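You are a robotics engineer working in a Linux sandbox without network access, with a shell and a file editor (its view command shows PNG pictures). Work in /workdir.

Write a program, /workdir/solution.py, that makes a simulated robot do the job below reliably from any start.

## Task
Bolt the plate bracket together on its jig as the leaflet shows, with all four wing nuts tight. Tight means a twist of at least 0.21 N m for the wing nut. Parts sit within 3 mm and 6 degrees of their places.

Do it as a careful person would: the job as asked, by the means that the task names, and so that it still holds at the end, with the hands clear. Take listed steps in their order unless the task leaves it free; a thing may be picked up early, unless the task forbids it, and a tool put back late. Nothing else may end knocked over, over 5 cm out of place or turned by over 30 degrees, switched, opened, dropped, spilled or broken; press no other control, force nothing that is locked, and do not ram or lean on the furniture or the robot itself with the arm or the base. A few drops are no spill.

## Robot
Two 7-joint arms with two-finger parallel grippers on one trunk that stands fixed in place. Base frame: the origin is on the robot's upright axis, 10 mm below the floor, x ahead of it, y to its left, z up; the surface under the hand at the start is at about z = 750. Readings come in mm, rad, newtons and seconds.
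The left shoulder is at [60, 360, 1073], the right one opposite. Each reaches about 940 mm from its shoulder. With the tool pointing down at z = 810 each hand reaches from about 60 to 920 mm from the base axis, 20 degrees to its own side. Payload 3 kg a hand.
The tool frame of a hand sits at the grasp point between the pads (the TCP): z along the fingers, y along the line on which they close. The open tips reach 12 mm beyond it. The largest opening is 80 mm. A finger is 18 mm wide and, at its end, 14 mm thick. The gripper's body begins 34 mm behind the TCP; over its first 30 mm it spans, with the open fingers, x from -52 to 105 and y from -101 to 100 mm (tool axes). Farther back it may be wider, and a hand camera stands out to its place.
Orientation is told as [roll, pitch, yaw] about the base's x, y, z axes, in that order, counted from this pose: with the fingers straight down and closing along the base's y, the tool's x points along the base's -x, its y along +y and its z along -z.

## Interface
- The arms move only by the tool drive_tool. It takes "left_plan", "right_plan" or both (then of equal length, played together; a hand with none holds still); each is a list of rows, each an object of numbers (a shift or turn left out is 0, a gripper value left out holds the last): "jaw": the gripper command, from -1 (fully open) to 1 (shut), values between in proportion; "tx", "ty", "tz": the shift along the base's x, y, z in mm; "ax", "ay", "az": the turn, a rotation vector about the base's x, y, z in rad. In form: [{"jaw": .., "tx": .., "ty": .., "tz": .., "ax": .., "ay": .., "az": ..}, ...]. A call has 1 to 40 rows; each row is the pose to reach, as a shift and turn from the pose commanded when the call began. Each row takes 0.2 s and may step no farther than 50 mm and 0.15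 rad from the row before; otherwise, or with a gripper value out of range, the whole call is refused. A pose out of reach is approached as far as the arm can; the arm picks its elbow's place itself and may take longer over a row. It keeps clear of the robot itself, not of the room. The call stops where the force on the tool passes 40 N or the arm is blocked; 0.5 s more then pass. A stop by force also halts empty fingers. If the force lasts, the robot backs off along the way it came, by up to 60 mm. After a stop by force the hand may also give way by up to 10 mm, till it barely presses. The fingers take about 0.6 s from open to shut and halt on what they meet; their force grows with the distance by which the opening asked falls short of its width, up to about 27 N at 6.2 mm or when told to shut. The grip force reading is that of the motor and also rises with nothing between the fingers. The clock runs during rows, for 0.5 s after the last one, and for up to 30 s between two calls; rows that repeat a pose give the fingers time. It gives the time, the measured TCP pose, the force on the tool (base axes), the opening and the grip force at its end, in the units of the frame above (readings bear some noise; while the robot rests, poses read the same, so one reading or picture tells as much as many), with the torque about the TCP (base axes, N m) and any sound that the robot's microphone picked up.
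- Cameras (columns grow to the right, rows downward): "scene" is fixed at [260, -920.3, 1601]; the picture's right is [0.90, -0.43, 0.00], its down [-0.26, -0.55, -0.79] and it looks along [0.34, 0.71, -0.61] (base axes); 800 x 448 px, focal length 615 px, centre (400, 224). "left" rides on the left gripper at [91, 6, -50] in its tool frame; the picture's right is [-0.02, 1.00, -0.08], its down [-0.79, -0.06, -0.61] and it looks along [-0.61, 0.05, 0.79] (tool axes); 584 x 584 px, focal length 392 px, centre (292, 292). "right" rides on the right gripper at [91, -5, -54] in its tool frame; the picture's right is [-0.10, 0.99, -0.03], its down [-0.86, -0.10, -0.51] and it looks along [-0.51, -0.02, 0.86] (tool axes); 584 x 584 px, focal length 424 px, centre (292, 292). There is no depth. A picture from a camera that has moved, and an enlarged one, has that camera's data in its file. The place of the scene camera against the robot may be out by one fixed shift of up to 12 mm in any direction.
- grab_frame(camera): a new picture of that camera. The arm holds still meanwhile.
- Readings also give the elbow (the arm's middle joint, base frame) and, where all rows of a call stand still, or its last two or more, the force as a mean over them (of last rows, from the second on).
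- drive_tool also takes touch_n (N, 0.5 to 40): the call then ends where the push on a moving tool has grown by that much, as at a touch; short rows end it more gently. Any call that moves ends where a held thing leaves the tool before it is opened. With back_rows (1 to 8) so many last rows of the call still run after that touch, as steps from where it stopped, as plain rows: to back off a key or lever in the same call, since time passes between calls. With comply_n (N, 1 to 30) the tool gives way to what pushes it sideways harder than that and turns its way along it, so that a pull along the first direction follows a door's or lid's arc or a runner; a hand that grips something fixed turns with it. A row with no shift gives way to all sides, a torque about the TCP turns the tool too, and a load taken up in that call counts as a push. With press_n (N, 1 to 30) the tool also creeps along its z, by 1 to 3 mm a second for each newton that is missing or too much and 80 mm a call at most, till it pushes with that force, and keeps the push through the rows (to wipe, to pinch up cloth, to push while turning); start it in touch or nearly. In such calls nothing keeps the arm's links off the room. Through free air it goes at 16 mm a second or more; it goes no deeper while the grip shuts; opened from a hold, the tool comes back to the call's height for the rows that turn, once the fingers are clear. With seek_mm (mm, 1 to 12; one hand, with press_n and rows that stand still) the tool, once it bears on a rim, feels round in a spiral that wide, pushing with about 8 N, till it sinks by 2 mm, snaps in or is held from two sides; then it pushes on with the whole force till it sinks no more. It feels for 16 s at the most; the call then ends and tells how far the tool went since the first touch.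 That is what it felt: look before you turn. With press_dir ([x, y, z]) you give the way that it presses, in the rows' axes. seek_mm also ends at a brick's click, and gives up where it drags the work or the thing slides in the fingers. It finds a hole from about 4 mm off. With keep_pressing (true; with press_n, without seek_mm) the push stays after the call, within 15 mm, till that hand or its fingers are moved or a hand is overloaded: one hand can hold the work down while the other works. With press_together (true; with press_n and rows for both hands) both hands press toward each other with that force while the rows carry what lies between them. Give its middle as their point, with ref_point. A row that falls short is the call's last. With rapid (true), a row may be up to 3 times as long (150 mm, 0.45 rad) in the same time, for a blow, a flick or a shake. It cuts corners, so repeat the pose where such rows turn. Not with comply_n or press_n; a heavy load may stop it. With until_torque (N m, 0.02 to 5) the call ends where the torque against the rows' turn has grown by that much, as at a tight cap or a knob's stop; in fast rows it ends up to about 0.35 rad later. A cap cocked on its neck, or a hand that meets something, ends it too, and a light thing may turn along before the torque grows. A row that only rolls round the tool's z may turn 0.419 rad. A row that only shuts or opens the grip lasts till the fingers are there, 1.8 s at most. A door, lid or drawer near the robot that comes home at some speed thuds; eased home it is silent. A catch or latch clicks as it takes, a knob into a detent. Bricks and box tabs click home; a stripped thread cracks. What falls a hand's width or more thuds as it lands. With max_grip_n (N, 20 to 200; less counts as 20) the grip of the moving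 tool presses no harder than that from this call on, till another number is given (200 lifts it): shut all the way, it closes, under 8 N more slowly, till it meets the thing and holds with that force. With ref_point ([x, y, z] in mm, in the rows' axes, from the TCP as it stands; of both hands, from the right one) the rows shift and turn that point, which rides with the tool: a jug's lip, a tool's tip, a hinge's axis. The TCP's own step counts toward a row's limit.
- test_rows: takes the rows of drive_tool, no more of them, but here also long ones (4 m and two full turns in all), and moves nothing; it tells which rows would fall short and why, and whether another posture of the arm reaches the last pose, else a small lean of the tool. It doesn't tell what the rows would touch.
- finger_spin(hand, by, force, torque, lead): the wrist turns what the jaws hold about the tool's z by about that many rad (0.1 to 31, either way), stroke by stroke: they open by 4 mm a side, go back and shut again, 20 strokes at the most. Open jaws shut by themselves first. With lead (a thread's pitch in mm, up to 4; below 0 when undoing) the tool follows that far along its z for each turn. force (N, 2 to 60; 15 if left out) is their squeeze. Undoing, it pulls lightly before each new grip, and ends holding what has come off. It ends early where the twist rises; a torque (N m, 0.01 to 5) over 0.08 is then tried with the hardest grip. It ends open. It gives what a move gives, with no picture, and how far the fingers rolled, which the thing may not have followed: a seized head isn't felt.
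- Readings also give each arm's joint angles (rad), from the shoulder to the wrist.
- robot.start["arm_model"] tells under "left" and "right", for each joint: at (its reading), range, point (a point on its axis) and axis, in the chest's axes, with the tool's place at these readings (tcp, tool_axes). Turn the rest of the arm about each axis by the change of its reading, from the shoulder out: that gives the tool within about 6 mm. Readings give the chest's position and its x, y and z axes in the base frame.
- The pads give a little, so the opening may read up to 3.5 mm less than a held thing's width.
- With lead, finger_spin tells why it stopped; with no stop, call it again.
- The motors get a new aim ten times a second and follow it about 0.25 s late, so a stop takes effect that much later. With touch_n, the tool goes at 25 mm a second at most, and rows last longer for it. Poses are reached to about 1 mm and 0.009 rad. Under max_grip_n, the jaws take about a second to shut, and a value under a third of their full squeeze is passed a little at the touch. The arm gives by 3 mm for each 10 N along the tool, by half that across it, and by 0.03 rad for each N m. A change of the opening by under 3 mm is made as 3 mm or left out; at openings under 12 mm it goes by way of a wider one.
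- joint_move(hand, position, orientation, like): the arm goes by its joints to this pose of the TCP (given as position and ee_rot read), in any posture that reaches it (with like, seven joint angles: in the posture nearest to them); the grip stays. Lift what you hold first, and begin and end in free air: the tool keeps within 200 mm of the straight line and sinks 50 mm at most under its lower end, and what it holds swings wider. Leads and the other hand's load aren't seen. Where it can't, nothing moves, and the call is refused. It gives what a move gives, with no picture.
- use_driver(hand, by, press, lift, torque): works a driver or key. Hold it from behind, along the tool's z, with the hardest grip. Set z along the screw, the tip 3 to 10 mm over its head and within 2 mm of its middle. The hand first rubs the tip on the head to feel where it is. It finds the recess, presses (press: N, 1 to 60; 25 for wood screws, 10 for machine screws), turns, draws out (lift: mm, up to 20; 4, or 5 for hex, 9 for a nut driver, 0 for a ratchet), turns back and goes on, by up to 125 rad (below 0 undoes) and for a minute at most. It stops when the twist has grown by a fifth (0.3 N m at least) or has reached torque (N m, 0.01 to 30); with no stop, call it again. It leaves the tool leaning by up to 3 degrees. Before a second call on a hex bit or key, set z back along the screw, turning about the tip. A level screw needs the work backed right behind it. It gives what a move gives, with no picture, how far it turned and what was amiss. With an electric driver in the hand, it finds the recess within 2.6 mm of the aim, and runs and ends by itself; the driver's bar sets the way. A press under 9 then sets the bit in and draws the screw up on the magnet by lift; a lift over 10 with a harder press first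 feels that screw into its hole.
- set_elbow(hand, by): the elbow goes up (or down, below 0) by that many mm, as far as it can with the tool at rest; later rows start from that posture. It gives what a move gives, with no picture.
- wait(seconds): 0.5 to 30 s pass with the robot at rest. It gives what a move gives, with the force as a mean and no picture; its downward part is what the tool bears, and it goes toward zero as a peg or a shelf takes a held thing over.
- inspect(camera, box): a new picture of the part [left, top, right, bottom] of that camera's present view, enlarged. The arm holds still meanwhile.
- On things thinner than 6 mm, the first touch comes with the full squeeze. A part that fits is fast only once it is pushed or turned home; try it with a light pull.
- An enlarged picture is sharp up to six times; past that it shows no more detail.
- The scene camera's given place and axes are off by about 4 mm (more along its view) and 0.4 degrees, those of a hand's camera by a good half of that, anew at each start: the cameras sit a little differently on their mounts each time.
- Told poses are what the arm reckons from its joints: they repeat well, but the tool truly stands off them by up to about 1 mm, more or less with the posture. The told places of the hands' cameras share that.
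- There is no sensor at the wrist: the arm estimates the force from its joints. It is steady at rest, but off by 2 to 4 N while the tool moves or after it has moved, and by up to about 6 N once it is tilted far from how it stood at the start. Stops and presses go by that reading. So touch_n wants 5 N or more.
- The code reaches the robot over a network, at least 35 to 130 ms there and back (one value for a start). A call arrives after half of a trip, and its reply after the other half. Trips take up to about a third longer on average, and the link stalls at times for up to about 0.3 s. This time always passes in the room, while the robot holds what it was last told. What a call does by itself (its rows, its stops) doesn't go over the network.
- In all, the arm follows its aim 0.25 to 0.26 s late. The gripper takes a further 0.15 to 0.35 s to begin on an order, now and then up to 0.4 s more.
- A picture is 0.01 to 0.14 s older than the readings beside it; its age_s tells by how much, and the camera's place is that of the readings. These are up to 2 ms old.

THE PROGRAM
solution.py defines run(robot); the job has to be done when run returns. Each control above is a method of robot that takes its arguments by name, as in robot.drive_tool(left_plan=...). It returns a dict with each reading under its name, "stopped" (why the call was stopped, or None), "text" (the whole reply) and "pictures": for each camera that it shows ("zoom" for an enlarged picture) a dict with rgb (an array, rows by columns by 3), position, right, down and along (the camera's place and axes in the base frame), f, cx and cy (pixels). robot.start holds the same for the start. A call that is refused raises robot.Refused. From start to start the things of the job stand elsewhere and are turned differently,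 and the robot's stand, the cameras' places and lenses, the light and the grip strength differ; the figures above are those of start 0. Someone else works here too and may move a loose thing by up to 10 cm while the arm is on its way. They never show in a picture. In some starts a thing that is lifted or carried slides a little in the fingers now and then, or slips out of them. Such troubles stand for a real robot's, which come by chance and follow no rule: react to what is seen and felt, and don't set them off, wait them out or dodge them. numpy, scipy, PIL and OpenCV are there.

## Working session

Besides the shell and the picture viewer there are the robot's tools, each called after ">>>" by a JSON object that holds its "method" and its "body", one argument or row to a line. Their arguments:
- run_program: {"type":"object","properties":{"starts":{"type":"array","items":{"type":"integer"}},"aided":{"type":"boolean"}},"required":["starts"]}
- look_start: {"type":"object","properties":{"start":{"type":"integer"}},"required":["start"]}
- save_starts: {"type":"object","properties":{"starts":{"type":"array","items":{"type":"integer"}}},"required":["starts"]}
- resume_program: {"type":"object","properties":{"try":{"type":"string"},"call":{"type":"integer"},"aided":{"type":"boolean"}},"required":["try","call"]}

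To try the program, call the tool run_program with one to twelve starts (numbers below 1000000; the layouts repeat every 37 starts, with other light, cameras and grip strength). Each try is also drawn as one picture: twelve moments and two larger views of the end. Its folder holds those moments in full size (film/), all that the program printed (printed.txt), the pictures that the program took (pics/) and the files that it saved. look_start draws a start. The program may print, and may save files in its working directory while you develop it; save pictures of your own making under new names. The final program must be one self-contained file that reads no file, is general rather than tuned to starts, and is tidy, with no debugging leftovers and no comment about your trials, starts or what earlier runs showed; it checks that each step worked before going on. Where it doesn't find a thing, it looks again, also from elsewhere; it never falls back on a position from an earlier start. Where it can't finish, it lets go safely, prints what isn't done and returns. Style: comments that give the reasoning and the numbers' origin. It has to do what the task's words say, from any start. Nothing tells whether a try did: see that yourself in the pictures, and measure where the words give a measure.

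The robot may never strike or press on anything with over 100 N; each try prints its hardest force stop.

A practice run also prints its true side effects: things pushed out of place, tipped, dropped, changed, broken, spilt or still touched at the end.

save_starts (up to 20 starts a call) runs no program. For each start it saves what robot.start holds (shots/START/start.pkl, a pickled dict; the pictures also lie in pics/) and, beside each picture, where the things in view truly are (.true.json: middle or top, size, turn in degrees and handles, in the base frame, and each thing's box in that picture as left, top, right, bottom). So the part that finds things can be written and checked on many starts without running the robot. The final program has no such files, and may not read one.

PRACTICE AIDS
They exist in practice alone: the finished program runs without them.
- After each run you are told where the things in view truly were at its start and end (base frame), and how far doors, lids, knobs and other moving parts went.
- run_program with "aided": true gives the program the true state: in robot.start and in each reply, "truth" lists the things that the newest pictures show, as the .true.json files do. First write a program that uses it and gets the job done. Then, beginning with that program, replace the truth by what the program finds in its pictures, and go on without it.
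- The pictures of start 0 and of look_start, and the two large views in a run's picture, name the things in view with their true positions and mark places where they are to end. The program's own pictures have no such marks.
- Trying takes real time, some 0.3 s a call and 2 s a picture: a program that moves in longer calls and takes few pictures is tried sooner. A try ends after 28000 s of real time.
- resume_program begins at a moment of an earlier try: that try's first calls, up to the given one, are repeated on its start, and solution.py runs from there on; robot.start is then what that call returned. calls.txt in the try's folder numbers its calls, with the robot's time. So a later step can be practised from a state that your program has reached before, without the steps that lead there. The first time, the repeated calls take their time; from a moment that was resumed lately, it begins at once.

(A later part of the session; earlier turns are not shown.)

```bash
cd /workdir && cat src/i_job.py src/j_run.py
```

```text
# ---------------------------------------------------------------------------
# Handling the parts.
# ---------------------------------------------------------------------------

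TOUCH = 8.0  # N; the force estimate drifts by up to 4 N in a move
STRADDLE = 14.0  # an opening just wider than a nut's hub
BACKLASH = 26 * DEG  # fingers that straddle the wings turn so far before their edges meet them
TWIST = 0.45  # N m; the task asks for 0.21, and the estimate is off by up to 0.2


def seated(kind, pose, seat):
    """Whether a part is on its seat. A nut may be anywhere on its bolt's end, and is given the benefit
    of the doubt: beside the bolt it would be 9.5 mm off, and taken up again it would lift the bracket."""
    off = inverse(seat) @ pose
    aside, above, lean = (6, 7, 12) if kind is NUT else (2.5, 2, 2) if kind in SHEETS else (3.5, 2, 5)
    return (np.linalg.norm(off[:2, 3]) < aside and -2 < off[2, 3] < above and abs(off[2, 2]) > np.cos(lean * DEG)
            and (kind not in SHEETS or abs(off[1, 0]) < 2 * DEG))


class Fitter(Lookout):
    def lower(self, arm, pose, guarded=14.0):
        """Go down to a pose, feeling for a touch on the last part. Gives by how much it fell short."""
        above = shift(0, 0, guarded) @ pose
        if arm.aim[2, 3] > above[2, 3] + 1 and (stopped := arm.drive([above], stride=25, rest=1)):
            raise Setback(f"the {arm.side} arm was stopped on its way down: {stopped}")
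        # The force estimate may jump by itself; only a real touch comes again at the same height.
        height = np.inf
        while arm.pose[2, 3] < height - 1 and arm.pose[2, 3] > pose[2, 3] + 0.7:
            height = arm.pose[2, 3]
            if not arm.drive([pose], stride=3.5, rest=1, touch_n=TOUCH) or self.lost(arm):
                break
        return arm.pose[2, 3] - pose[2, 3]

    def rise(self, arm):
        """Straight up, slowly while the fingers are beside other things."""
        top = self.aloft(arm, arm.aim)
        steps = [shift(0, 0, lift) @ arm.aim for lift in (3, 9, 20) if arm.aim[2, 3] + lift < top[2, 3]]
        if stopped := arm.drive(steps + [top], stride=25, rest=1):
            raise Setback(f"the {arm.side} arm was stopped on its way up: {stopped}")
        if np.abs(arm.error(top) / AIM_STEP).max() > 1.7:  # a search for a hole leaves the commanded pose elsewhere
            arm.aim = arm.pose

    @staticmethod
    def lost(arm):
        return arm.load and arm.width < arm.grip.width - 4.5  # the pads give by up to 3.5 mm

    def check_place(self, arm, part):
        """Someone may have moved the part while the arm was on its way."""
        view = self.close_up(arm, apply(part.pose, part.shape.corners), 10)
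        pose, support = fit([view], part.shape, part.pose, (1, 1, 1, 0.02, 0.02, 0.02), 1.5)
        if support < HINTED or np.linalg.norm(apply(pose, part.shape.middle) - part.middle) > 2:
            raise Setback(f"the {part.kind.name} isn't as it was seen")

    def pick(self, part, grip):
        arm, name = grip.arm, part.kind.name
        part.failed_grips.append(grip.tool)  # so that a second try is made another way
        self.travel(arm, grip.tool, grip.opening)
        self.check_place(arm, part)
        if self.lower(arm, grip.tool) > 2.5:
            raise Setback(f"the fingers met something on their way to the {name}")
        arm.set_opening(0)
        hold = inverse(arm.pose) @ part.pose
        hold[1, 3] = (inverse(grip.tool) @ part.pose)[1, 3]  # the fingers have centred it
        # A nut that is taken by one wing swivels till the pads span about 10 mm, which is good enough to shift it.
        least = 6 if part.kind is NUT and grip.width < 20 else grip.width - 4
        # No part weighs 6 N: what pulls harder than that is fast on the board.
        if (not least < arm.width < grip.width + 1.5
                or arm.drive([shift(0, 0, 6) @ arm.aim], stride=3, rest=1) or arm.force[2] < -6):
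            arm.set_opening(grip.opening)
            raise Setback(f"the fingers didn't take the {name} as planned")
        arm.load, arm.grip, arm.hold = part, grip._replace(width=min(grip.width, arm.width + 2)), hold
        self.rise(arm)

    def nudge(self, part, arm, tool, way, press):
        """Push or drag a part with the shut fingers. Where it ends up is looked for afresh."""
        self.travel(arm, tool, 0)
        if self.lower(arm, tool) > 2.5:
            raise Setback(f"the fingers met something on their way to the {part.kind.name}")
        arm.drive([tool] * 3 + [shift(way) @ tool], stride=4, **({"press_n": press} if press else {"touch_n": TOUCH}))
        arm.aim = arm.pose
        part.pose = shift((arm.pose - tool)[:3, 3]) @ part.pose
        self.bench.strike(part)
        arm.drive([shift(2 * UP - 3 * unit(way) * (not press)) @ arm.aim], rest=1)
        self.rise(arm)

    def check_hold(self, arm, also=()):
        """See how the part sits in the fingers. Gives the picture and how far (mm) it has slid."""
        part = arm.load
        if self.lost(arm):
            raise Setback(f"the {part.kind.name} has slipped")
        view = arm.look(np.vstack([apply(arm.pose @ arm.hold, part.shape.corners), *also]), 7)
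        # In the tool's frame: the pads leave a part free to slide along them and to swing between them.
        inner = view.seen_from(arm.pose)
        hold, support = fit([inner], part.shape, arm.hold, (0.4, 0.4, 0.5, 0.02, 0.03, 0.1), 1.2)
        if support < 0.65:
            guesses = [about((0, 0, 6), turn(0, angle, 0)) @ arm.hold for angle in np.linspace(-0.4, 0.4, 17)]
            other = search([inner], part.shape, guesses, grid(8, 0.7, (0, 2)), (2, 0.4, 2, 0.05, 0.1, 0.2), 0.7, 8)
            if other[1] > support + 0.08:
                hold, support = other
        if support < HINTED:
            raise Setback(f"the {part.kind.name} isn't seen in the fingers")
        slid = np.linalg.norm((hold - arm.hold)[:3, 3]) + 20 * np.linalg.norm((hold - arm.hold)[:3, 2])
        arm.hold = hold
        return view, slid

    def let_go(self, arm):
        arm.load.pose = arm.pose @ arm.hold
        arm.set_opening(max(16, arm.grip.width + 2 * PLAY))
        arm.load = None
        self.rise(arm)

    def set_down(self, planner, arm, use):
        """Set the held part down at a free place, and see how it comes to rest."""
        part, guarded = arm.load, 14
        if part.kind in SHEETS:  # taken by one end it may hang down, and must be lifted higher
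            with contextlib.suppress(Setback):
                self.check_hold(arm)
        for step in range(2):  # plan again once it is known how the part sits in the fingers
            tool = planner.release(arm.grip, arm.hold, use)[1]
            if tool is None and use == STAND:
                return self.set_down(planner, arm, SHIFT)
            tool = arm.grip.tool if tool is None else tool
            if step == 0 or np.abs(arm.error(self.aloft(arm, tool)) / AIM_STEP).max() > 5:
                self.travel(arm, tool)
            if step == 0:
                try:
                    self.check_hold(arm)
                except Setback:  # however it hangs there, the touch tells when it is down
                    guarded = 45
        self.lower(arm, tool, guarded)
        self.let_go(arm)
        part.staged, part.failed_grips = True, []
        if part.kind not in SHEETS:
            seen = self.bench.identify(arm.look(part.middle, 40), part.middle, [part.kind])
            if not seen:
                self.bench.strike(part)
                raise Setback(f"the {part.kind.name} isn't where it was let go")
            self.bench.settle(part, seen.pose)
            part.eye = seen.eye

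    def seat_for(self, arm, seat):
        """A seat's pose as this arm reckons it: on a socket, or on the line through all four."""
        y, z = seat[1:3, 3]
        if y in arm.stations:
            return arm.stations[y] @ shift(0, 0, z)
        stations = max((other.stations for other in (arm, *self.arms)), key=len)
        slope, middle = np.polyfit(list(stations), [pose[:3, 3] for pose in stations.values()], 1)
        return shift(middle) @ turn(0, 0, heading(slope) - np.pi / 2) @ seat

    def line_up(self, planner, arm):
        """Bring the part 2.5 mm over the socket or the bolts. Gives how far it then has to go down."""
        kind = arm.load.kind
        tool = planner.release(arm.grip, arm.hold, FIT)[1]
        if tool is None:
            raise Setback(f"the {kind.name} can't be fitted as it is held")
        seat = self.seat_for(arm, planner.seat)
        planned = inverse(self.bench.board @ planner.seat) @ tool @ arm.hold
        entry = (SOCKET_TOP if kind is BOLT else SOCKET_FLOOR + BOLT_LENGTH) - planner.seat[2, 3] - planned[2, 3]
        self.travel(arm, tool)
        if kind is BOLT and (stopped := arm.drive([shift(0, 0, entry + 14) @ tool], stride=25, rest=2)):
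            raise Setback(f"the {arm.side} arm was stopped over the socket: {stopped}")
        if kind in SHEETS:
            self.check_hold(arm)
        else:
            # In one picture of both, the camera's errors cancel.
            shape = {BOLT: SOCKET, NUT: BOLT_IN_WASHER}.get(kind, BOLT_TIP)
            guess = seat @ shift(0, 0, (0 if kind is BOLT else SOCKET_FLOOR) - planner.seat[2, 3])
            view, slid = self.check_hold(arm, [apply(guess, shape.corners)])
            if slid > 2.5:  # one picture can't tell well how far it slid along the line of sight
                raise Setback(f"the {kind.name} has slid in the fingers")
            view.screens.append((kind.shape, arm.pose @ arm.hold))
            pose, support = search([view], shape, [guess], grid(2, 0.4), (0.7, 0.7, 0.3, 1e-3, 1e-3, 1e-3), 0.5)
            if support > HINTED:
                seat = shift(pose[:3, 3] - guess[:3, 3]) @ seat
        tool = within_reach(arm, seat @ planned @ inverse(arm.hold))[1]
        tool[:3, 3] += (seat @ planned)[:3, 3] - (tool @ arm.hold)[:3, 3]
        if not np.isfinite(arm.strain(tool) + crowding(planner.relief, tool, tool[None, :3, 3])):
            raise Setback(f"the {kind.name} can't be fitted as it is held")
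        if stopped := arm.settle_at(shift(0, 0, entry + 2.5) @ tool):
            raise Setback(f"the {arm.side} arm was stopped over the jig: {stopped}")
        return entry + 2.5

    def insert(self, arm, way):
        """Lower the lined-up part by that many mm, feeling for the hole if it bears on a rim."""
        kind, goal = arm.load.kind, shift(0, 0, -way) @ arm.aim
        # A bolt's head on the socket's rim yields only a few newtons before it is at depth: aim lower.
        deeper = shift(0, 0, -1.5 if kind is BOLT else 0)
        for seek in (False, True):
            if not seek or arm.drive([arm.aim], rest=2, press_n=6, seek_mm=2.5):
                self.lower(arm, deeper @ placed(arm.aim, np.r_[arm.aim[:2, 3], goal[2, 3]]), way + 10)
            # What is 4 mm down its bolts slides the rest of the way by itself.
            if self.lost(arm) or arm.pose[2, 3] - goal[2, 3] < max(1.5, way - 6.5):
                return self.let_go(arm)
        raise Setback(f"the {kind.name} didn't go down onto its seat")

    def start_nut(self, arm, seat):
        """Press the lined-up nut onto its bolt and turn it as far as the wrist goes, then spin
        it down to a turn or two short of its seat. A nut that clamps the light bracket before
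        the others are on would let the hand tip it off their bolts."""
        nut = arm.load
        arm.drive([shift(0, 0, -4) @ arm.aim], stride=1, rest=1)  # 0.7 mm of lead-in; the rest gives 2.5 N
        angle = np.ptp(arm.roll_range) - 1.4
        arm.spin(angle, PITCH * angle / (2 * np.pi), 0.3)
        self.let_go(arm)
        nut.pose = placed(nut.pose, apply(seat, (0, 0, 4.9)))
        for _ in range(7):
            if self.stroke(arm, nut, seat, 0.4):
                break

    def stroke(self, arm, nut, seat, step):
        """Turn a nut on by half a turn, in rows of that many rad. Open fingers push against
        its wings: pinched by their tips, it would slip at 0.2 N m. Gives whether it is tight."""
        def over_wings(roll):
            middle = np.r_[seat[:2, 3], max(nut.pose[2, 3], seat[2, 3]) + NUT.height + 3]
            tool = within_reach(arm, arm.posed(middle + FINGERTIP * UP, roll=roll))[1]
            tool = placed(tool, middle) @ shift(0, 0, -FINGERTIP)
            return tool @ turn(0, 0, wrap(heading(tool[:3, 0]) - heading(nut.pose[:3, 0]), np.pi))

        tool = over_wings(arm.wound_back + 0.2 - np.pi / 2)
        if np.linalg.norm((tool - arm.aim)[:2, 3]) > 3:
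            self.travel(arm, tool, STRADDLE)
        arm.spin(arm.roll - arm.attitude(tool)[1], opening=STRADDLE)
        view = arm.look(apply(nut.pose, NUT.shape.corners), 10)
        guesses = [placed(yaw @ half, nut.pose[:3, 3]) for yaw in YAWS[:12] for half in (np.eye(4), turn(0, 0, 0.13))]
        pose, support = search([view], NUT.shape, guesses, grid(3, 0.6), (1, 1, 0.5, 0.02, 0.02, 0.1), 0.6)
        if support < HINTED:
            raise Setback("the wing nut isn't seen on its bolt")
        nut.pose = placed(turn(0, 0, heading(pose[:3, 0])), nut.pose[:3, 3])
        tool = over_wings(min(arm.attitude(tool)[1], arm.roll_range[1] - 0.35 - np.pi / 2))
        if stopped := arm.settle_at(shift(0, 0, -9.5) @ tool, [tool, shift(0, 0, -4) @ tool]):  # 2 mm short of the hub
            raise Setback(f"the {arm.side} arm was stopped beside a wing nut: {stopped}")
        before = arm.roll
        tight = self.wrench(arm, max(before - np.pi - BACKLASH, arm.roll_range[0] + 0.4), step)
        turned = max(0, before - arm.roll - BACKLASH)
        nut.pose = shift(0, 0, -PITCH * turned / (2 * np.pi)) @ nut.pose @ turn(0, 0, -turned)
        eased = arm.aim @ turn(0, 0, -0.27)
        if arm.drive([eased, shift(0, 0, 10) @ eased], STRADDLE + 6, stride=5):  # the call ends as the wings come free
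            arm.drive([shift(0, 0, 10) @ eased], STRADDLE + 6, stride=5)
        return tight

    @staticmethod
    def wrench(arm, end, step):
        """Roll on to an end, or till the nut bears the twist with the arm at rest. The twist grows
        by only 0.004 N m a degree, and it dips as the jaws give and close again: so go on in steps."""
        arm.idle_torques.append(arm.torque[2])
        arm.spin(arm.roll - end, 0, step, until_torque=TWIST)
        while not (tight := arm.torque[2] - np.mean(arm.idle_torques) > TWIST) and arm.roll > end + 0.05:
            before = arm.roll
            if (stopped := arm.spin(0.1)) and arm.roll > before - 0.01:
                raise Setback(f"the {arm.side} arm was stopped turning a wing nut: {stopped}")
        return tight

    def fit(self, planner, arm):
        """Fit the held part. If one picture doesn't show it on its seat, it stays among the loose ones."""
        part, seat = arm.load, self.seat_for(arm, planner.seat)
        way = self.line_up(planner, arm)
        part.staged = True
        if part.kind is NUT:
            return self.start_nut(arm, seat)
        self.insert(arm, way)
        part.pose = seat @ turn(0, 0, heading((inverse(seat) @ part.pose)[:3, 0]))
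        view = self.close_up(arm, apply(part.pose, part.shape.corners), 10)
        pose, support = fit([view], part.shape, part.pose, (0.5, 0.5, 3, 0.05, 0.05, 0.05), 3)
        if support > SEEN and seated(part.kind, pose, seat):
            self.note_fitted(part, planner.seat)

    def note_fitted(self, part, seat):
        part.seat = seat
        self.bench.loose.remove(part)
        self.bench.fitted.append(part)


# ---------------------------------------------------------------------------
# The job.
# ---------------------------------------------------------------------------

def steps():
    """The leaflet's steps: each part's kind and its seat in the board's frame."""
    for y in STATIONS:
        yield BOLT, shift(0, y, SOCKET_FLOOR)
    z = SOCKET_TOP
    for kind in (PLATE, LINER, SPACER, PLATE, WASHER, NUT):
        for y in (0,) if kind in SHEETS else STATIONS:
            yield kind, shift(0, y, z)
        z += kind.height


class Job(Fitter):
    def __init__(self, robot):
        super().__init__(robot)
        self.troubles = (Setback, robot.Refused)
        self.tight = []
        self.touched = None  # a part that the fingers may have pushed
        self.nudges = 0  # since the last good grip; each goes farther than the one before

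    def open_steps(self):
        return [(kind, seat) for kind, seat in steps()
                if not any(np.array_equal(part.seat, seat) for part in self.bench.fitted)]

    def arm_at(self, seat):
        """The nearest arm that has measured a seat."""
        arms = [arm for arm in self.arms if seat[1, 3] in arm.stations or len(arm.stations) == len(STATIONS)]
        return min(arms, key=lambda arm: np.linalg.norm(apply(self.bench.board, seat[:3, 3]) - arm.shoulder))

    def plan(self, part, arms, others=None):
        """A planner for a part and its best move: a part that isn't wanted now is only shifted."""
        kind, seat = self.open_steps()[0]
        planner = Planner(self.bench, self.arms, part, seat, others)
        return planner, planner.move(arms, (FIT, STAND, SHIFT) if part.kind is kind else (SHIFT,))

    def candidates(self, kind):
        """Groups of parts that may be moved next, the most urgent first: what has fallen
        onto the jig, the parts of the wanted kind, and what keeps the fingers from those."""
        loose = self.bench.loose
        wanted = [part for part in loose if part.kind is kind]
        yield [part for part in loose if self.bench.on_jig(part) and part.kind in SHEETS]
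        yield [part for part in loose if self.bench.on_jig(part)]
        yield [part for part in wanted if part.staged]
        yield wanted
        for part in wanted:
            if self.plan(part, self.arms, self.bench.fitted)[1].grip:
                gaps = {other: np.linalg.norm(apply(other.pose, other.shape.points) - part.middle, axis=1).min()
                        for other in loose if other is not part}
                yield from ([other] for other in sorted(gaps, key=gaps.get) if gaps[other] < 60)

    def choose(self, kind, seat):
        """The part to look at closely and move next, and the arm for that."""
        for parts in self.candidates(kind):
            for part in parts:
                if part.kind is kind and np.linalg.norm((part.pose - self.bench.board @ seat)[:3, 3]) < 8:
                    return part, self.arm_at(seat)
            moves = [move for move in (self.plan(part, self.arms)[1] for part in parts) if move.grip]
            if moves:
                move = min(moves, key=lambda move: move.cost + np.linalg.norm((move.part.pose - self.bench.board)[:2, 3]) / 999)
                return move.part, move.grip.arm
            for part in parts:
                if not part.stuck:  # a closer look may still show a way to move it
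                    return part, self.nearest_arm(part.middle)
        for part in [part for part in self.bench.loose if part.kind is kind]:
            self.bench.strike(part)  # so that it is looked for afresh
        raise Setback(f"no {kind.name} was found that can be taken")

    def advance(self):
        """Make one move toward the first open step: find a part, measure it, and fit it or set it down."""
        bench, (kind, seat) = self.bench, self.open_steps()[0]
        if self.touched in bench.loose:
            with contextlib.suppress(Setback):
                self.locate(self.nearest_arm(self.touched.middle), self.touched)
        self.touched = None
        if not (bench.searched and any(part.kind is kind for part in bench.loose)):
            near = bench.last_loss
            self.survey(SHEETS, near)
            self.survey(SMALL_PARTS, near)
            bench.last_loss, bench.searched = near, True
        part, arm = self.choose(kind, seat)
        self.locate(arm, part)
        if part.kind is kind and seated(kind, part.pose, self.seat_for(arm, seat)):
            return self.note_fitted(part, seat)
        return self.handle(part, arm)

    def handle(self, part, arm):
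        planner, move = self.plan(part, [arm])
        if move.grip is None:
            planner, move = self.plan(part, self.arms)
        self.touched = part
        if (move.grip is None or len(part.failed_grips) > 2) and (nudge := planner.nudge(25 * self.nudges)):
            self.nudges += 1
            self.nudge(part, *nudge)
            return self.check_jig(nudge.arm)
        if move.grip is None:
            part.stuck = True
            raise Setback(f"the {part.kind.name} can't be moved as it lies")
        self.pick(part, move.grip)
        self.touched, self.nudges = None, 0
        if move.use == FIT:
            return self.fit(planner, move.grip.arm)
        return self.set_down(planner, move.grip.arm, move.use)

    def empty_hands(self):
        """After a setback: lift the hand clear and set down what it holds."""
        for arm in list(self.out):
            part, pose = arm.load, arm.pose
            self.rise(arm)
            if part and arm.width < 1:
                part.pose, arm.load = pose @ arm.hold, None
                seat = self.bench.board @ self.open_steps()[0][1]
                if np.linalg.norm((part.pose - seat)[:2, 3]) < 3:  # it may have fallen into place
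                    part.pose = seat
                else:
                    self.bench.strike(part)
            if arm.load:
                self.set_down(Planner(self.bench, self.arms, part, self.open_steps()[0][1]), arm, SHIFT)

    def check_stack(self):
        """See that what can be knocked off the jig is still in place: the bolts till a plate
        is on them, and the nuts. What has come off counts as lost."""
        fitted = self.bench.fitted
        for part in [part for part in fitted if part.kind is NUT or len(fitted) <= BOLT.count]:
            arm = self.arm_at(part.seat)
            pose = self.measure(arm, part.shape, part.pose, (3, 3, 2, 0.05, 0.05, 1.2 if part.kind is NUT else 0.2), part)
            if pose is not None and seated(part.kind, pose, self.seat_for(arm, part.seat)):
                part.pose = pose
            else:
                self.bench.strike(part)

    def slack_nuts(self):
        return [part for part in self.bench.fitted if part.kind is NUT and part not in self.tight]

    def tighten(self):
        """Tighten the next nut, from the middle outward. From its bolt's tip that takes six turns."""
        nut = min(self.slack_nuts(), key=lambda part: abs(part.seat[1, 3]))
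        arm = self.arm_at(nut.seat)
        for _ in range(16):
            if self.stroke(arm, nut, self.seat_for(arm, nut.seat), 0.3):
                self.tight.append(nut)
                return
        raise Setback("a wing nut doesn't come tight")

    def work_left(self):
        return len(self.open_steps()) + NUT.count - sum(nut in self.bench.fitted for nut in self.tight)

    def persist(self, action, tries, done=lambda: True):
        """Repeat an action till it is done, recovering from its setbacks."""
        troubled = near_jig = False
        for _ in range(tries):
            try:
                if troubled:
                    self.empty_hands()
                    if all(arm.jig_seen is not None for arm in self.arms):
                        self.check_jig(self.nearest_arm(self.bench.board[:3, 3]))
                if near_jig:
                    self.check_stack()
                troubled = near_jig = False
                action()
                if done():
                    return
            except self.troubles as trouble:
                print(f"Trying again: {trouble}.")
                troubled = True
                near_jig |= any(np.linalg.norm((arm.pose - self.bench.board)[:2, 3]) < 100 for arm in self.out)
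        raise Setback("too many tries have failed")

    def work(self):
        self.persist(self.find_bench, 3)
        for _ in range(3):
            while left := self.work_left():
                self.persist(lambda: self.advance() if self.open_steps() else self.tighten(), 14,
                             lambda: self.work_left() < left)
            self.persist(self.check_stack, 3)
            if not self.work_left():
                return
        raise Setback("the wing nuts don't stay on")

    def withdraw(self):
        self.empty_hands()
        for arm in list(self.out):
            self.park(arm)


def run(robot):
    job = Job(robot)
    try:
        job.work()
        print("The bracket is bolted together, with all four wing nuts tight.")
    except Setback as setback:
        unfitted = collections.Counter(kind.name for kind, _ in job.open_steps())
        print(f"Not finished: {setback}. Parts still to fit: {dict(unfitted)}. Wing nuts tight: {len(job.tight)} of 4.")
    for _ in range(3):
        with contextlib.suppress(*job.troubles):
            job.withdraw()
            break
```

```bash
cd /workdir && cat src/e_arm.py src/f_bench.py
```

```text
# ---------------------------------------------------------------------------
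# An arm and its hand. The hand's solids follow the robot's data sheet.
# ---------------------------------------------------------------------------

def skin(solids, spacing):
    """Points that cover the faces of four-sided solids."""
    points = []
    for low, high in solids:
        counts = [int(np.ceil(np.linalg.norm(corner - low[0]) / spacing)) + 1 for corner in (low[1], low[3], high[0])]
        shares = np.array(list(itertools.product(*[np.linspace(0, 1, count) for count in counts])))
        u, v, w = shares[((shares == 0) | (shares == 1)).any(1)].T[:, :, None]
        points.append(sum(share * (face[0] + u * (face[1] - face[0]) + v * (face[3] - face[0]))
                          for share, face in ((1 - w, low), (w, high))))
    return np.vstack(points)


FINGERTIP = 12.0  # beyond the TCP
PAD = 9.0  # half a finger's width
AIM_STEP = np.array([0.8] * 3 + [0.0087] * 3)  # the smallest shifts and turns that the arm makes
FINGER = Shape([block((-PAD, PAD), (0, 14), (-6, FINGERTIP)),
                (oblong(11, 6, -36, 0, 0, 21), oblong(10, 4, -6, 0, 0, 11.5))], spacing=50)
FINGER_SKIN = np.vstack([skin(FINGER.solids[:1], 3), skin(FINGER.solids[1:], 5)])
BODY_SKIN = np.vstack([skin([block((-31, 31), (-101, 101), (-100, -34)),  # the gripper's body
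                             block((-52, -31), (-18, 18), (-85, -40)),  # its plug
                             block((72, 113), (-26, 26), (-85, -48))], 8),  # the camera
                       skin([block((-48, 48), (-48, 48), (-250, -100))], 16)])  # the wrist


@functools.lru_cache(None)
def finger_skin(opening):
    points = FINGER_SKIN + (0, opening / 2, 0)
    return np.vstack([points, points * (-1, -1, 1)])


SHUT_TIPS = finger_skin(0)[finger_skin(0)[:, 2] == FINGERTIP]


class Setback(Exception):
    """A step went wrong; it may work after another look."""


class Arm:
    def __init__(self, robot, side):
        self.robot, self.side = robot, side
        self.read(robot.start)
        self.aim = self.pose  # the commanded pose, which the rows count from
        self.model = model = robot.start["arm_model"][side]
        self.shoulder = np.add(model["point"][0], robot.start["chest position"])
        self.roll_range = np.sort(np.array(model["range"][6]) * (1 if side == "left" else -1))
        self.wound_back = self.roll_range[1] - 0.8  # the roll from which nuts are turned
        self.easy_posture = self.joints
        picture = robot.start["pictures"].get(side) or robot.grab_frame(camera=side)["pictures"][side]
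        self.mount = inverse(self.pose) @ camera_pose(picture)
        self.focal, self.picture_size = picture["f"], len(picture["rgb"])
        self.correction = np.eye(4)  # of the camera's told mount
        self.stations = {}  # the sockets' poses as this arm's joints reckon them
        self.overview = self.jig_seen = None  # its place to look at the whole jig from, and the jig as seen from there
        self.idle_torques = []  # readings about the vertical with nothing to resist
        self.load = self.grip = self.hold = None  # the part in the hand, how it was taken, its pose in the tool's frame

    def read(self, reply):
        self.pose = shift(reply[self.side + "_position"])
        self.pose[:3, :3] = Rotation.from_euler("xyz", reply[self.side + "_ee_rot"]).as_matrix() @ DOWN[:3, :3]
        self.force = np.array(reply[self.side + "_wrist_force"])
        self.torque = np.array(reply[self.side + "_torque"])
        self.width = reply[self.side + "_width"]
        self.joints = np.array(reply[self.side + "_joint angles"])
        return reply["stopped"]

    def bearing(self, point):
        return heading(point - self.shoulder)

    def attitude(self, pose):
        """The tool's lean from the vertical (a rotation vector) and its roll about
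        its own axis, counted from the arm's bearing as the last joint counts it."""
        lean = aligning(-UP, pose[:3, 2])
        roll = heading(-(inverse(lean) @ pose)[:3, 0]) - self.bearing(pose[:3, 3])
        return rotvec(lean), wrap(roll - self.roll_range.mean()) + self.roll_range.mean()

    @property
    def roll(self):
        return self.attitude(self.aim)[1]

    def posed(self, point, lean=(0, 0, 0), roll=0.0):
        return shift(point) @ turn(lean) @ turn(0, 0, self.bearing(point) + roll) @ DOWN

    def strain(self, pose):
        """0 for a pose that the arm takes with ease, about 1 for each joint near its limit,
        infinite beyond. The wrist lies 207 mm behind the TCP and 88 mm beside the tool's
        axis; upper arm and forearm span 719 mm. Close by, the forearm hangs steeply,
        and the wrist can't bend the tool outward past it."""
        along = pose[:3, 2]
        span = pose[:3, 3] - 207 * along - self.shoulder
        stretch = np.linalg.norm(span - 88 * unit(span - (span @ along) * along))
        roll = self.attitude(pose)[1]
        spare_roll = min(roll - self.roll_range[0], self.roll_range[1] - roll)
        outward = np.arcsin(along[:2] @ unit(span[:2]))
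        if not 240 < stretch < 712 or spare_roll < 0.25 or outward > np.interp(stretch, (300, 700), (10, 50)) * DEG:
            return np.inf
        return np.interp(stretch, (240, 330, 670, 712), (1, 0, 0, 1)) + np.interp(spare_roll, (0.25, 0.8), (1, 0))

    def effort(self, pose):
        """The seconds that it takes to get to a pose."""
        return max(np.linalg.norm(pose[:3, 3] - self.aim[:3, 3]) / 200, abs(self.attitude(pose)[1] - self.roll) / 0.7)

    def drive(self, poses, opening=None, stride=45.0, swing=0.14, rest=0, **options):
        """Go through the poses in rows of at most stride (mm) and swing (rad), then
        stand still for so many rows. Gives why the arm was stopped, or None."""
        path = [self.aim]
        for pose in poses:
            start = path[-1]
            way, angle = pose[:3, 3] - start[:3, 3], rotvec(pose @ inverse(start))
            count = int(max(1, np.ceil(np.linalg.norm(way) / stride), np.ceil(np.linalg.norm(angle) / swing)))
            path += [placed(turn(angle * share) @ start, start[:3, 3] + way * share)
                     for share in np.arange(1, count + 1) / count]
        path = path[1:] + path[-1:] * rest
        for first in range(0, len(path), 40):
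            part = path[first:first + 40]
            rows = [dict(zip(("tx", "ty", "tz", "ax", "ay", "az"),
                             np.r_[pose[:3, 3] - self.aim[:3, 3], rotvec(pose @ inverse(self.aim))].tolist()))
                    for pose in part]
            if opening is not None:
                rows[0]["jaw"] = float(1 - opening / 40)
            stopped = self.read(self.robot.drive_tool(**{self.side + "_plan": rows}, **options))
            self.aim = self.pose if stopped else part[-1]
            if stopped:
                return stopped
        return None

    def error(self, pose):
        return np.r_[pose[:3, 3] - self.pose[:3, 3], rotvec(pose @ inverse(self.pose))]

    def settle_at(self, pose, via=()):
        """Come as near to a pose in free air as the arm's steps allow; the aim keeps the correction."""
        stopped = self.drive([*via, pose], stride=12, rest=2)
        miss = self.error(pose)[:3]
        if not stopped and np.abs(miss[:2]).max() > 0.6:
            stopped = self.drive([shift(miss * (np.abs(miss) > 0.6)) @ pose], rest=2)
        return stopped

    def spin(self, angle, sink=0.0, step=0.4, opening=None, **options):
        """Roll about the tool's axis, clockwise as seen from above, and sink by so many mm meanwhile."""
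        shares = np.linspace(0, 1, 2 + int(abs(angle) / step))[1:]
        poses = [shift(0, 0, -sink * share) @ self.aim @ turn(0, 0, angle * share) for share in shares]
        try:
            return self.drive(poses, opening, swing=0.41, rest=2, **options)
        except self.robot.Refused:  # only rows that the robot counts as pure rolls may be so long
            return self.drive(poses, opening, rest=2, **options)

    @property
    def twisted(self):
        """Near its base the arm may swing its shoulder half round, and then works at its joints' limits."""
        return np.abs(self.joints[[0, 2]]).max() > 1.8

    def tool_at(self, joints):
        """The tool's pose at these joint angles."""
        model, pose = self.model, shift(self.robot.start["chest position"])
        for point, axis, angle in zip(model["point"], model["axis"], joints - model["at"]):
            pose = pose @ about(point, turn(angle * np.array(axis)))
        return pose @ np.r_[np.c_[np.transpose(model["tool_axes"]), model["tcp"]], [(0, 0, 0, 1)]]

    def swing(self, pose, joints):
        """Go to a pose by the joints, in the posture nearest to these angles, if the robot finds a way."""
        orientation = Rotation.from_matrix((pose @ DOWN)[:3, :3]).as_euler("xyz")
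        with contextlib.suppress(self.robot.Refused):
            stopped = self.read(self.robot.joint_move(hand=self.side, position=pose[:3, 3].tolist(),
                                                      orientation=orientation.tolist(), like=joints.tolist()))
            self.aim = self.pose if stopped else pose

    def reached(self, pose):
        """Whether the tool has come to a pose. If not, it is to go on from where it is."""
        there = np.abs(self.error(pose) / AIM_STEP).max() < 6
        self.aim = self.aim if there else self.pose
        return there

    def set_opening(self, opening):
        self.drive([self.aim], opening, rest=2)

    def outline(self):
        """Points of the hand and its load, in the tool's frame."""
        load = [apply(self.hold, self.load.shape.corners)] if self.load else []
        return np.vstack([BODY_SKIN, finger_skin(round(self.width)), *load])

    def fingers(self):
        return [(FINGER, self.pose @ turn(0, 0, angle) @ shift(0, self.width / 2, 0)) for angle in (0, np.pi)]

    def look(self, points, margin):
        """An enlarged picture of the points with a margin (mm) round them."""
        local = apply(inverse(self.pose @ self.mount @ self.correction), np.atleast_2d(points))
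        pixels = self.picture_size / 2 + self.focal * local[:, :2] / local[:, 2:]
        side = np.ptp(pixels, axis=0).max() + 2 * margin * self.focal / local[:, 2].min()
        side = int(np.clip(side, self.picture_size / 6, self.picture_size))  # sharp up to six times
        corner = np.clip((pixels.min(0) + pixels.max(0) - side) / 2, 0, self.picture_size - side).astype(int)
        picture = self.robot.inspect(camera=self.side, box=np.r_[corner, corner + side].tolist())["pictures"]["zoom"]
        return View(picture["rgb"], picture["f"], (picture["cx"], picture["cy"]),
                    camera_pose(picture) @ self.correction, self.fingers())


# ---------------------------------------------------------------------------
# What lies where on the bench.
# ---------------------------------------------------------------------------

SHEET_FACE = grid(100, 4) * (0.25, 1, 1)  # points all over a sheet's underside


class Relief:
    """The height of the topmost thing over each square mm of the table."""

    SIZE = (1400, 2000)
    CORNER = np.array([0, -900])

    def __init__(self, table, things):
        self.heights = np.full(self.SIZE, table, np.float32)
        self.widened = {0: self.heights}
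        for shape, pose in things:
            for solid, (normals, offsets) in zip(shape.solids, shape.planes):
                outline = apply(pose, np.vstack(solid))[:, :2] - self.CORNER
                low = np.floor(outline.min(0)).astype(int)
                mask = np.zeros(np.ceil(outline.max(0)).astype(int) - low + 1, np.uint8)
                cv2.fillConvexPoly(mask, cv2.convexHull(np.round(outline - low)[:, ::-1].astype(np.int32)), 1)
                cells = np.argwhere(mask) + low
                normals = normals @ pose[:3, :3].T
                upper = normals[:, 2] > 0.2
                normals, offsets = normals[upper], offsets[upper] + normals[upper] @ pose[:3, 3]
                tops = ((offsets - (cells + self.CORNER) @ normals[:, :2].T) / normals[:, 2]).min(1)
                cells = tuple(np.clip(cells, 0, np.array(self.SIZE) - 1).T)
                self.heights[cells] = np.maximum(self.heights[cells], tops)

    def under(self, points, margin=0):
        """The greatest height within the margin (mm) of each point."""
        if margin not in self.widened:
            disc = cv2.getStructuringElement(cv2.MORPH_ELLIPSE, (2 * margin + 1,) * 2)
            self.widened[margin] = cv2.dilate(self.heights, disc)
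        cells = (np.asarray(points)[..., :2] - self.CORNER + 0.5).astype(int)
        return self.widened[margin].take(cells @ (self.SIZE[1], 1), mode="clip")

    def clearance(self, points, margin):
        return np.min(points[:, 2] - self.under(points, margin))

    def drop(self, points, eye):
        """One view leaves a thing's distance open: the shift along the line of sight that brings it
        to bear on what lies under its middle."""
        shifts = np.outer(np.arange(-70, 70, 0.5), unit(points.mean(0) - eye))
        moved = np.vstack([np.r_[points[:, :2].mean(0), points[:, 2].min()], points]) + shifts[:, None]
        sunk = moved[..., 2] < self.under(moved)
        free = np.flatnonzero(~sunk[:sunk[:, 0].argmax()].any(1))
        return shifts[free[-1]] if len(free) else np.zeros(3)

    def landed(self, shape, pose, eye):
        points = apply(pose, shape.points[::5])
        points[:, :2] -= 1.5 * unit((points - points.mean(0))[:, :2])  # it may graze what stands beside it
        return shift(self.drop(points, eye)) @ pose

    def laid(self, sheet_pose):
        """How a sheet comes to lie there: in the plane above all things that puts its middle lowest."""
        level = placed(turn(0, 0, heading(sheet_pose[:3, 1]) - np.pi / 2), sheet_pose[:3, 3])
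        heights = self.under(apply(level, SHEET_FACE))
        rise_x, rise_y, level[2, 3] = linprog(UP, -(SHEET_FACE + UP), -heights, bounds=(None, None)).x
        return level @ aligning(UP, (-rise_x, -rise_y, 1))


class Bench:
    def __init__(self, board, leaflet_pose):
        self.level, self.leaflet = board[2, 3], leaflet_pose
        self.loose, self.fitted = [], []
        self.last_loss, self.searched = apply(board, (-60, -400, 0)), False  # a search starts among the pegs
        self.lay_board(board)

    def lay_board(self, board):
        self.board = board
        self.fixtures = [(JIG, board), (LEAFLET, self.leaflet)] + [
            (shape, board @ pose) for shape, poses in ((PEG, PEGS), (WOOD_RING, WOOD_RINGS), (REST, RESTS))
            for pose in poses]
        self.bare = self.relief([])

    def parts(self, without=None):
        return [part for part in self.loose + self.fitted if part is not without]

    def things(self, parts):
        return self.fixtures + [(part.shape, part.pose) for part in parts]

    def relief(self, parts):
        return Relief(self.level + TABLE, [(BOARD, self.board)] + self.things(parts))

    def ground(self, without=None):
        """The relief of all that a part may lie on."""
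        return self.relief([part for part in self.parts(without) if part.kind in SHEETS])

    def missing(self, kinds):
        return [kind for kind in kinds if sum(part.kind is kind for part in self.parts()) < kind.count]

    def on_table(self, points):
        x, y, _ = apply(inverse(self.board), points).T
        return (x > TABLE_EDGE) & (np.abs(y) < TABLE_END)

    def on_jig(self, part):
        x, y, _ = apply(inverse(self.board) @ part.pose, part.shape.points).T
        return np.any((np.abs(x) < 40) & (np.abs(y) < 115))

    def holds(self, part):
        """Whether a part is on the table, and not one of those drawn on the leaflet."""
        x, y, _ = apply(inverse(self.leaflet), part.middle)
        return self.on_table(part.middle) and (x < 0 or abs(y) > LEAFLET.corners[:, 1].max())

    def settle(self, part, pose):
        """Note a part's measured pose: either end up if both are alike, and on what
        bears it. Gives False if that pose lies sunk in the ground, and so can't be."""
        if part.kind not in (BOLT, NUT) and pose[2, 2] < 0:
            pose = pose @ about(part.shape.middle, turn(np.pi, 0, 0))
        gap = self.ground(part).clearance(apply(pose, part.shape.corners), 0)
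        part.pose = shift(0, 0, -gap) @ pose if abs(gap) < 2 else pose
        return np.mean(apply(pose, part.shape.corners)[:, 2] < self.bare.under(apply(pose, part.shape.corners)) - 2) < 0.1

    def is_new(self, part):
        return all(np.linalg.norm(other.middle - part.middle) > 8 + part.shape.radius / 8
                   for other in self.parts() if other.kind is part.kind)

    def add(self, part):
        """Note a newly seen part, unless a known one fills its place."""
        if self.is_new(part):
            self.settle(part, part.pose)
            self.loose.append(part)

    def strike(self, part):
        """Forget a part that isn't where it was."""
        (self.fitted if part in self.fitted else self.loose).remove(part)
        self.last_loss, self.searched = part.middle, False

    def unexplained(self, view):
        """The view without the edges of the known things."""
        known, label = np.zeros((2, *view.rgb.shape[:2]), np.uint8)
        for shape, pose in [(BOARD, self.board)] + self.things(self.parts()) + view.screens:
            bears = shape in (BOARD, JIG, PLATE.shape, LINER.shape)  # something may lie on these
            view.fill(known, shape.solids[bears:], pose)
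            if bears:
                view.trace(known, shape, pose, 0 if shape is BOARD else 2, 1)
        view.fill(label, [[LABEL]], self.board)
        if label.any():  # its print is black
            known |= label & (view.rgb.max(2) < 0.4 * np.percentile(view.rgb.max(2)[label > 0], 80))
        return view.masked(cv2.dilate(known, np.ones((11, 11), np.uint8)))

    def clue(self, view, examined):
        """The most marked new place where the view has edges of no known thing that run
        in more than one direction (shadows of long things run in one), or None."""
        edges = self.unexplained(view).strong_edges
        edges[edges] = self.on_table(view.on_level(np.argwhere(edges)[:, ::-1], self.level + TABLE))
        scale = 1 / view.pixel_size(view.on_level(np.array(edges.shape) / 2, self.level))
        angle = view.edge_pixels[1]
        total, cosine, sine = (cv2.GaussianBlur((edges * weight).astype(np.float32), (0, 0), 7 * scale) * scale
                               for weight in (1, np.cos(2 * angle), np.sin(2 * angle)))
        crossing = total - np.hypot(cosine, sine)  # mm of edge for each square mm; a part has 0.06 or more
        crossing[crossing < 0.7 * cv2.dilate(crossing, np.ones((int(24 * scale),) * 2, np.uint8))] = 0
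        for place in examined:
            cv2.circle(crossing, view.project(place).clip(-9999, 9999).astype(int).tolist(), int(17 * scale), 0, -1)
        place = view.on_level(cv2.minMaxLoc(crossing)[3], self.level + 8)
        return place + self.ground().drop(place[None] - 8 * UP, view.eye - 8 * UP) if crossing.max() > 0.025 else None

    def identify(self, view, place, kinds):
        """The small part that best explains the edges at a place, if any does."""
        ground, relief, pixel = self.ground(), self.relief(self.parts()), view.project(place)
        level = np.median(ground.under(place + grid(15, 5)))

        def match(kind, attitudes, span):
            shape, doubt = kind.shape, (3, 3, 1, span, span, 0.2)
            spots = view.on_level(pixel, level + np.array([apply(pose, shape.middle)[2:] for pose in attitudes]))
            guesses = [shift(x, y, level) @ pose for (x, y, _), pose in zip(spots, attitudes)]
            pose, support = search([view], shape, guesses, grid(max(15, shape.radius), 1), doubt)
            if support > 0.25:
                pose, support = tumble([view], shape, ground.landed(shape, pose, view.eye), doubt, (span,))
            part = Part(kind, ground.landed(shape, pose, view.eye), support, view.eye)
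            propped = kind.rests_level(pose, 20) or np.ptp(relief.under(part.middle + ring(shape.radius, 0))) > 1
            return [part] if support > SEEN and propped and self.holds(part) and view.allows(shape, pose) else []

        found = [part for kind in kinds for attitudes in (kind.standing, kind.lying) if attitudes
                 for part in match(kind, attitudes, 0.12)]
        if not any(part.certain for part in found) and np.ptp(relief.under(place + grid(24, 3))) > 1:
            found += [part for kind in self.missing(kinds) or kinds for part in match(kind, kind.leaning, 0.25)]
        # A washer's edges are a part of a spacer's: weigh by their length. A nut seldom balances on its wings.
        return max(found, default=None, key=lambda part: (part.support - 0.4 - 0.08 * (tilt(part.pose) > 150 * DEG))
                   * len(part.shape.edges(part.pose, view.eye)[0]))

    def identify_sheet(self, view, place):
        """The best fit of a missing plate or liner within 200 mm of a place, if there is any."""
        view, doubt, found = self.unexplained(view), (5, 5, 2, 0.03, 0.03, 0.1), []
        for level in (REST_TOP, 0, 30, 50):  # on its rests, on the board, or fallen across other things
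            guesses = [shift(*place[:2], self.level + level) @ turn(0, 0, yaw * DEG) for yaw in range(0, 180, 3)]
            pose, support = search([view], LINER.shape, guesses, grid(200, 4), doubt, 2.5)
            if support < SURE:
                pose, support = tumble([view], LINER.shape, pose, (5, 5, 8, 0.2, 0.2, 0.1), (0.4, 0.1))
            slots = fit([view], SLOTS, pose @ shift(0, 0, 1), (1, 1, 1, 0.01, 0.01, 0.01))
            kind, pose = (PLATE, slots[0]) if slots[1] > HINTED else (LINER, pose)
            part = Part(kind, *fit([view], kind.shape, pose, doubt, 3), view.eye)
            if part.support > SEEN and self.missing([kind]) and self.holds(part) and self.is_new(part):
                found.append(part)
                if part.certain:
                    break
        return max(found, key=lambda part: part.support, default=None)
```

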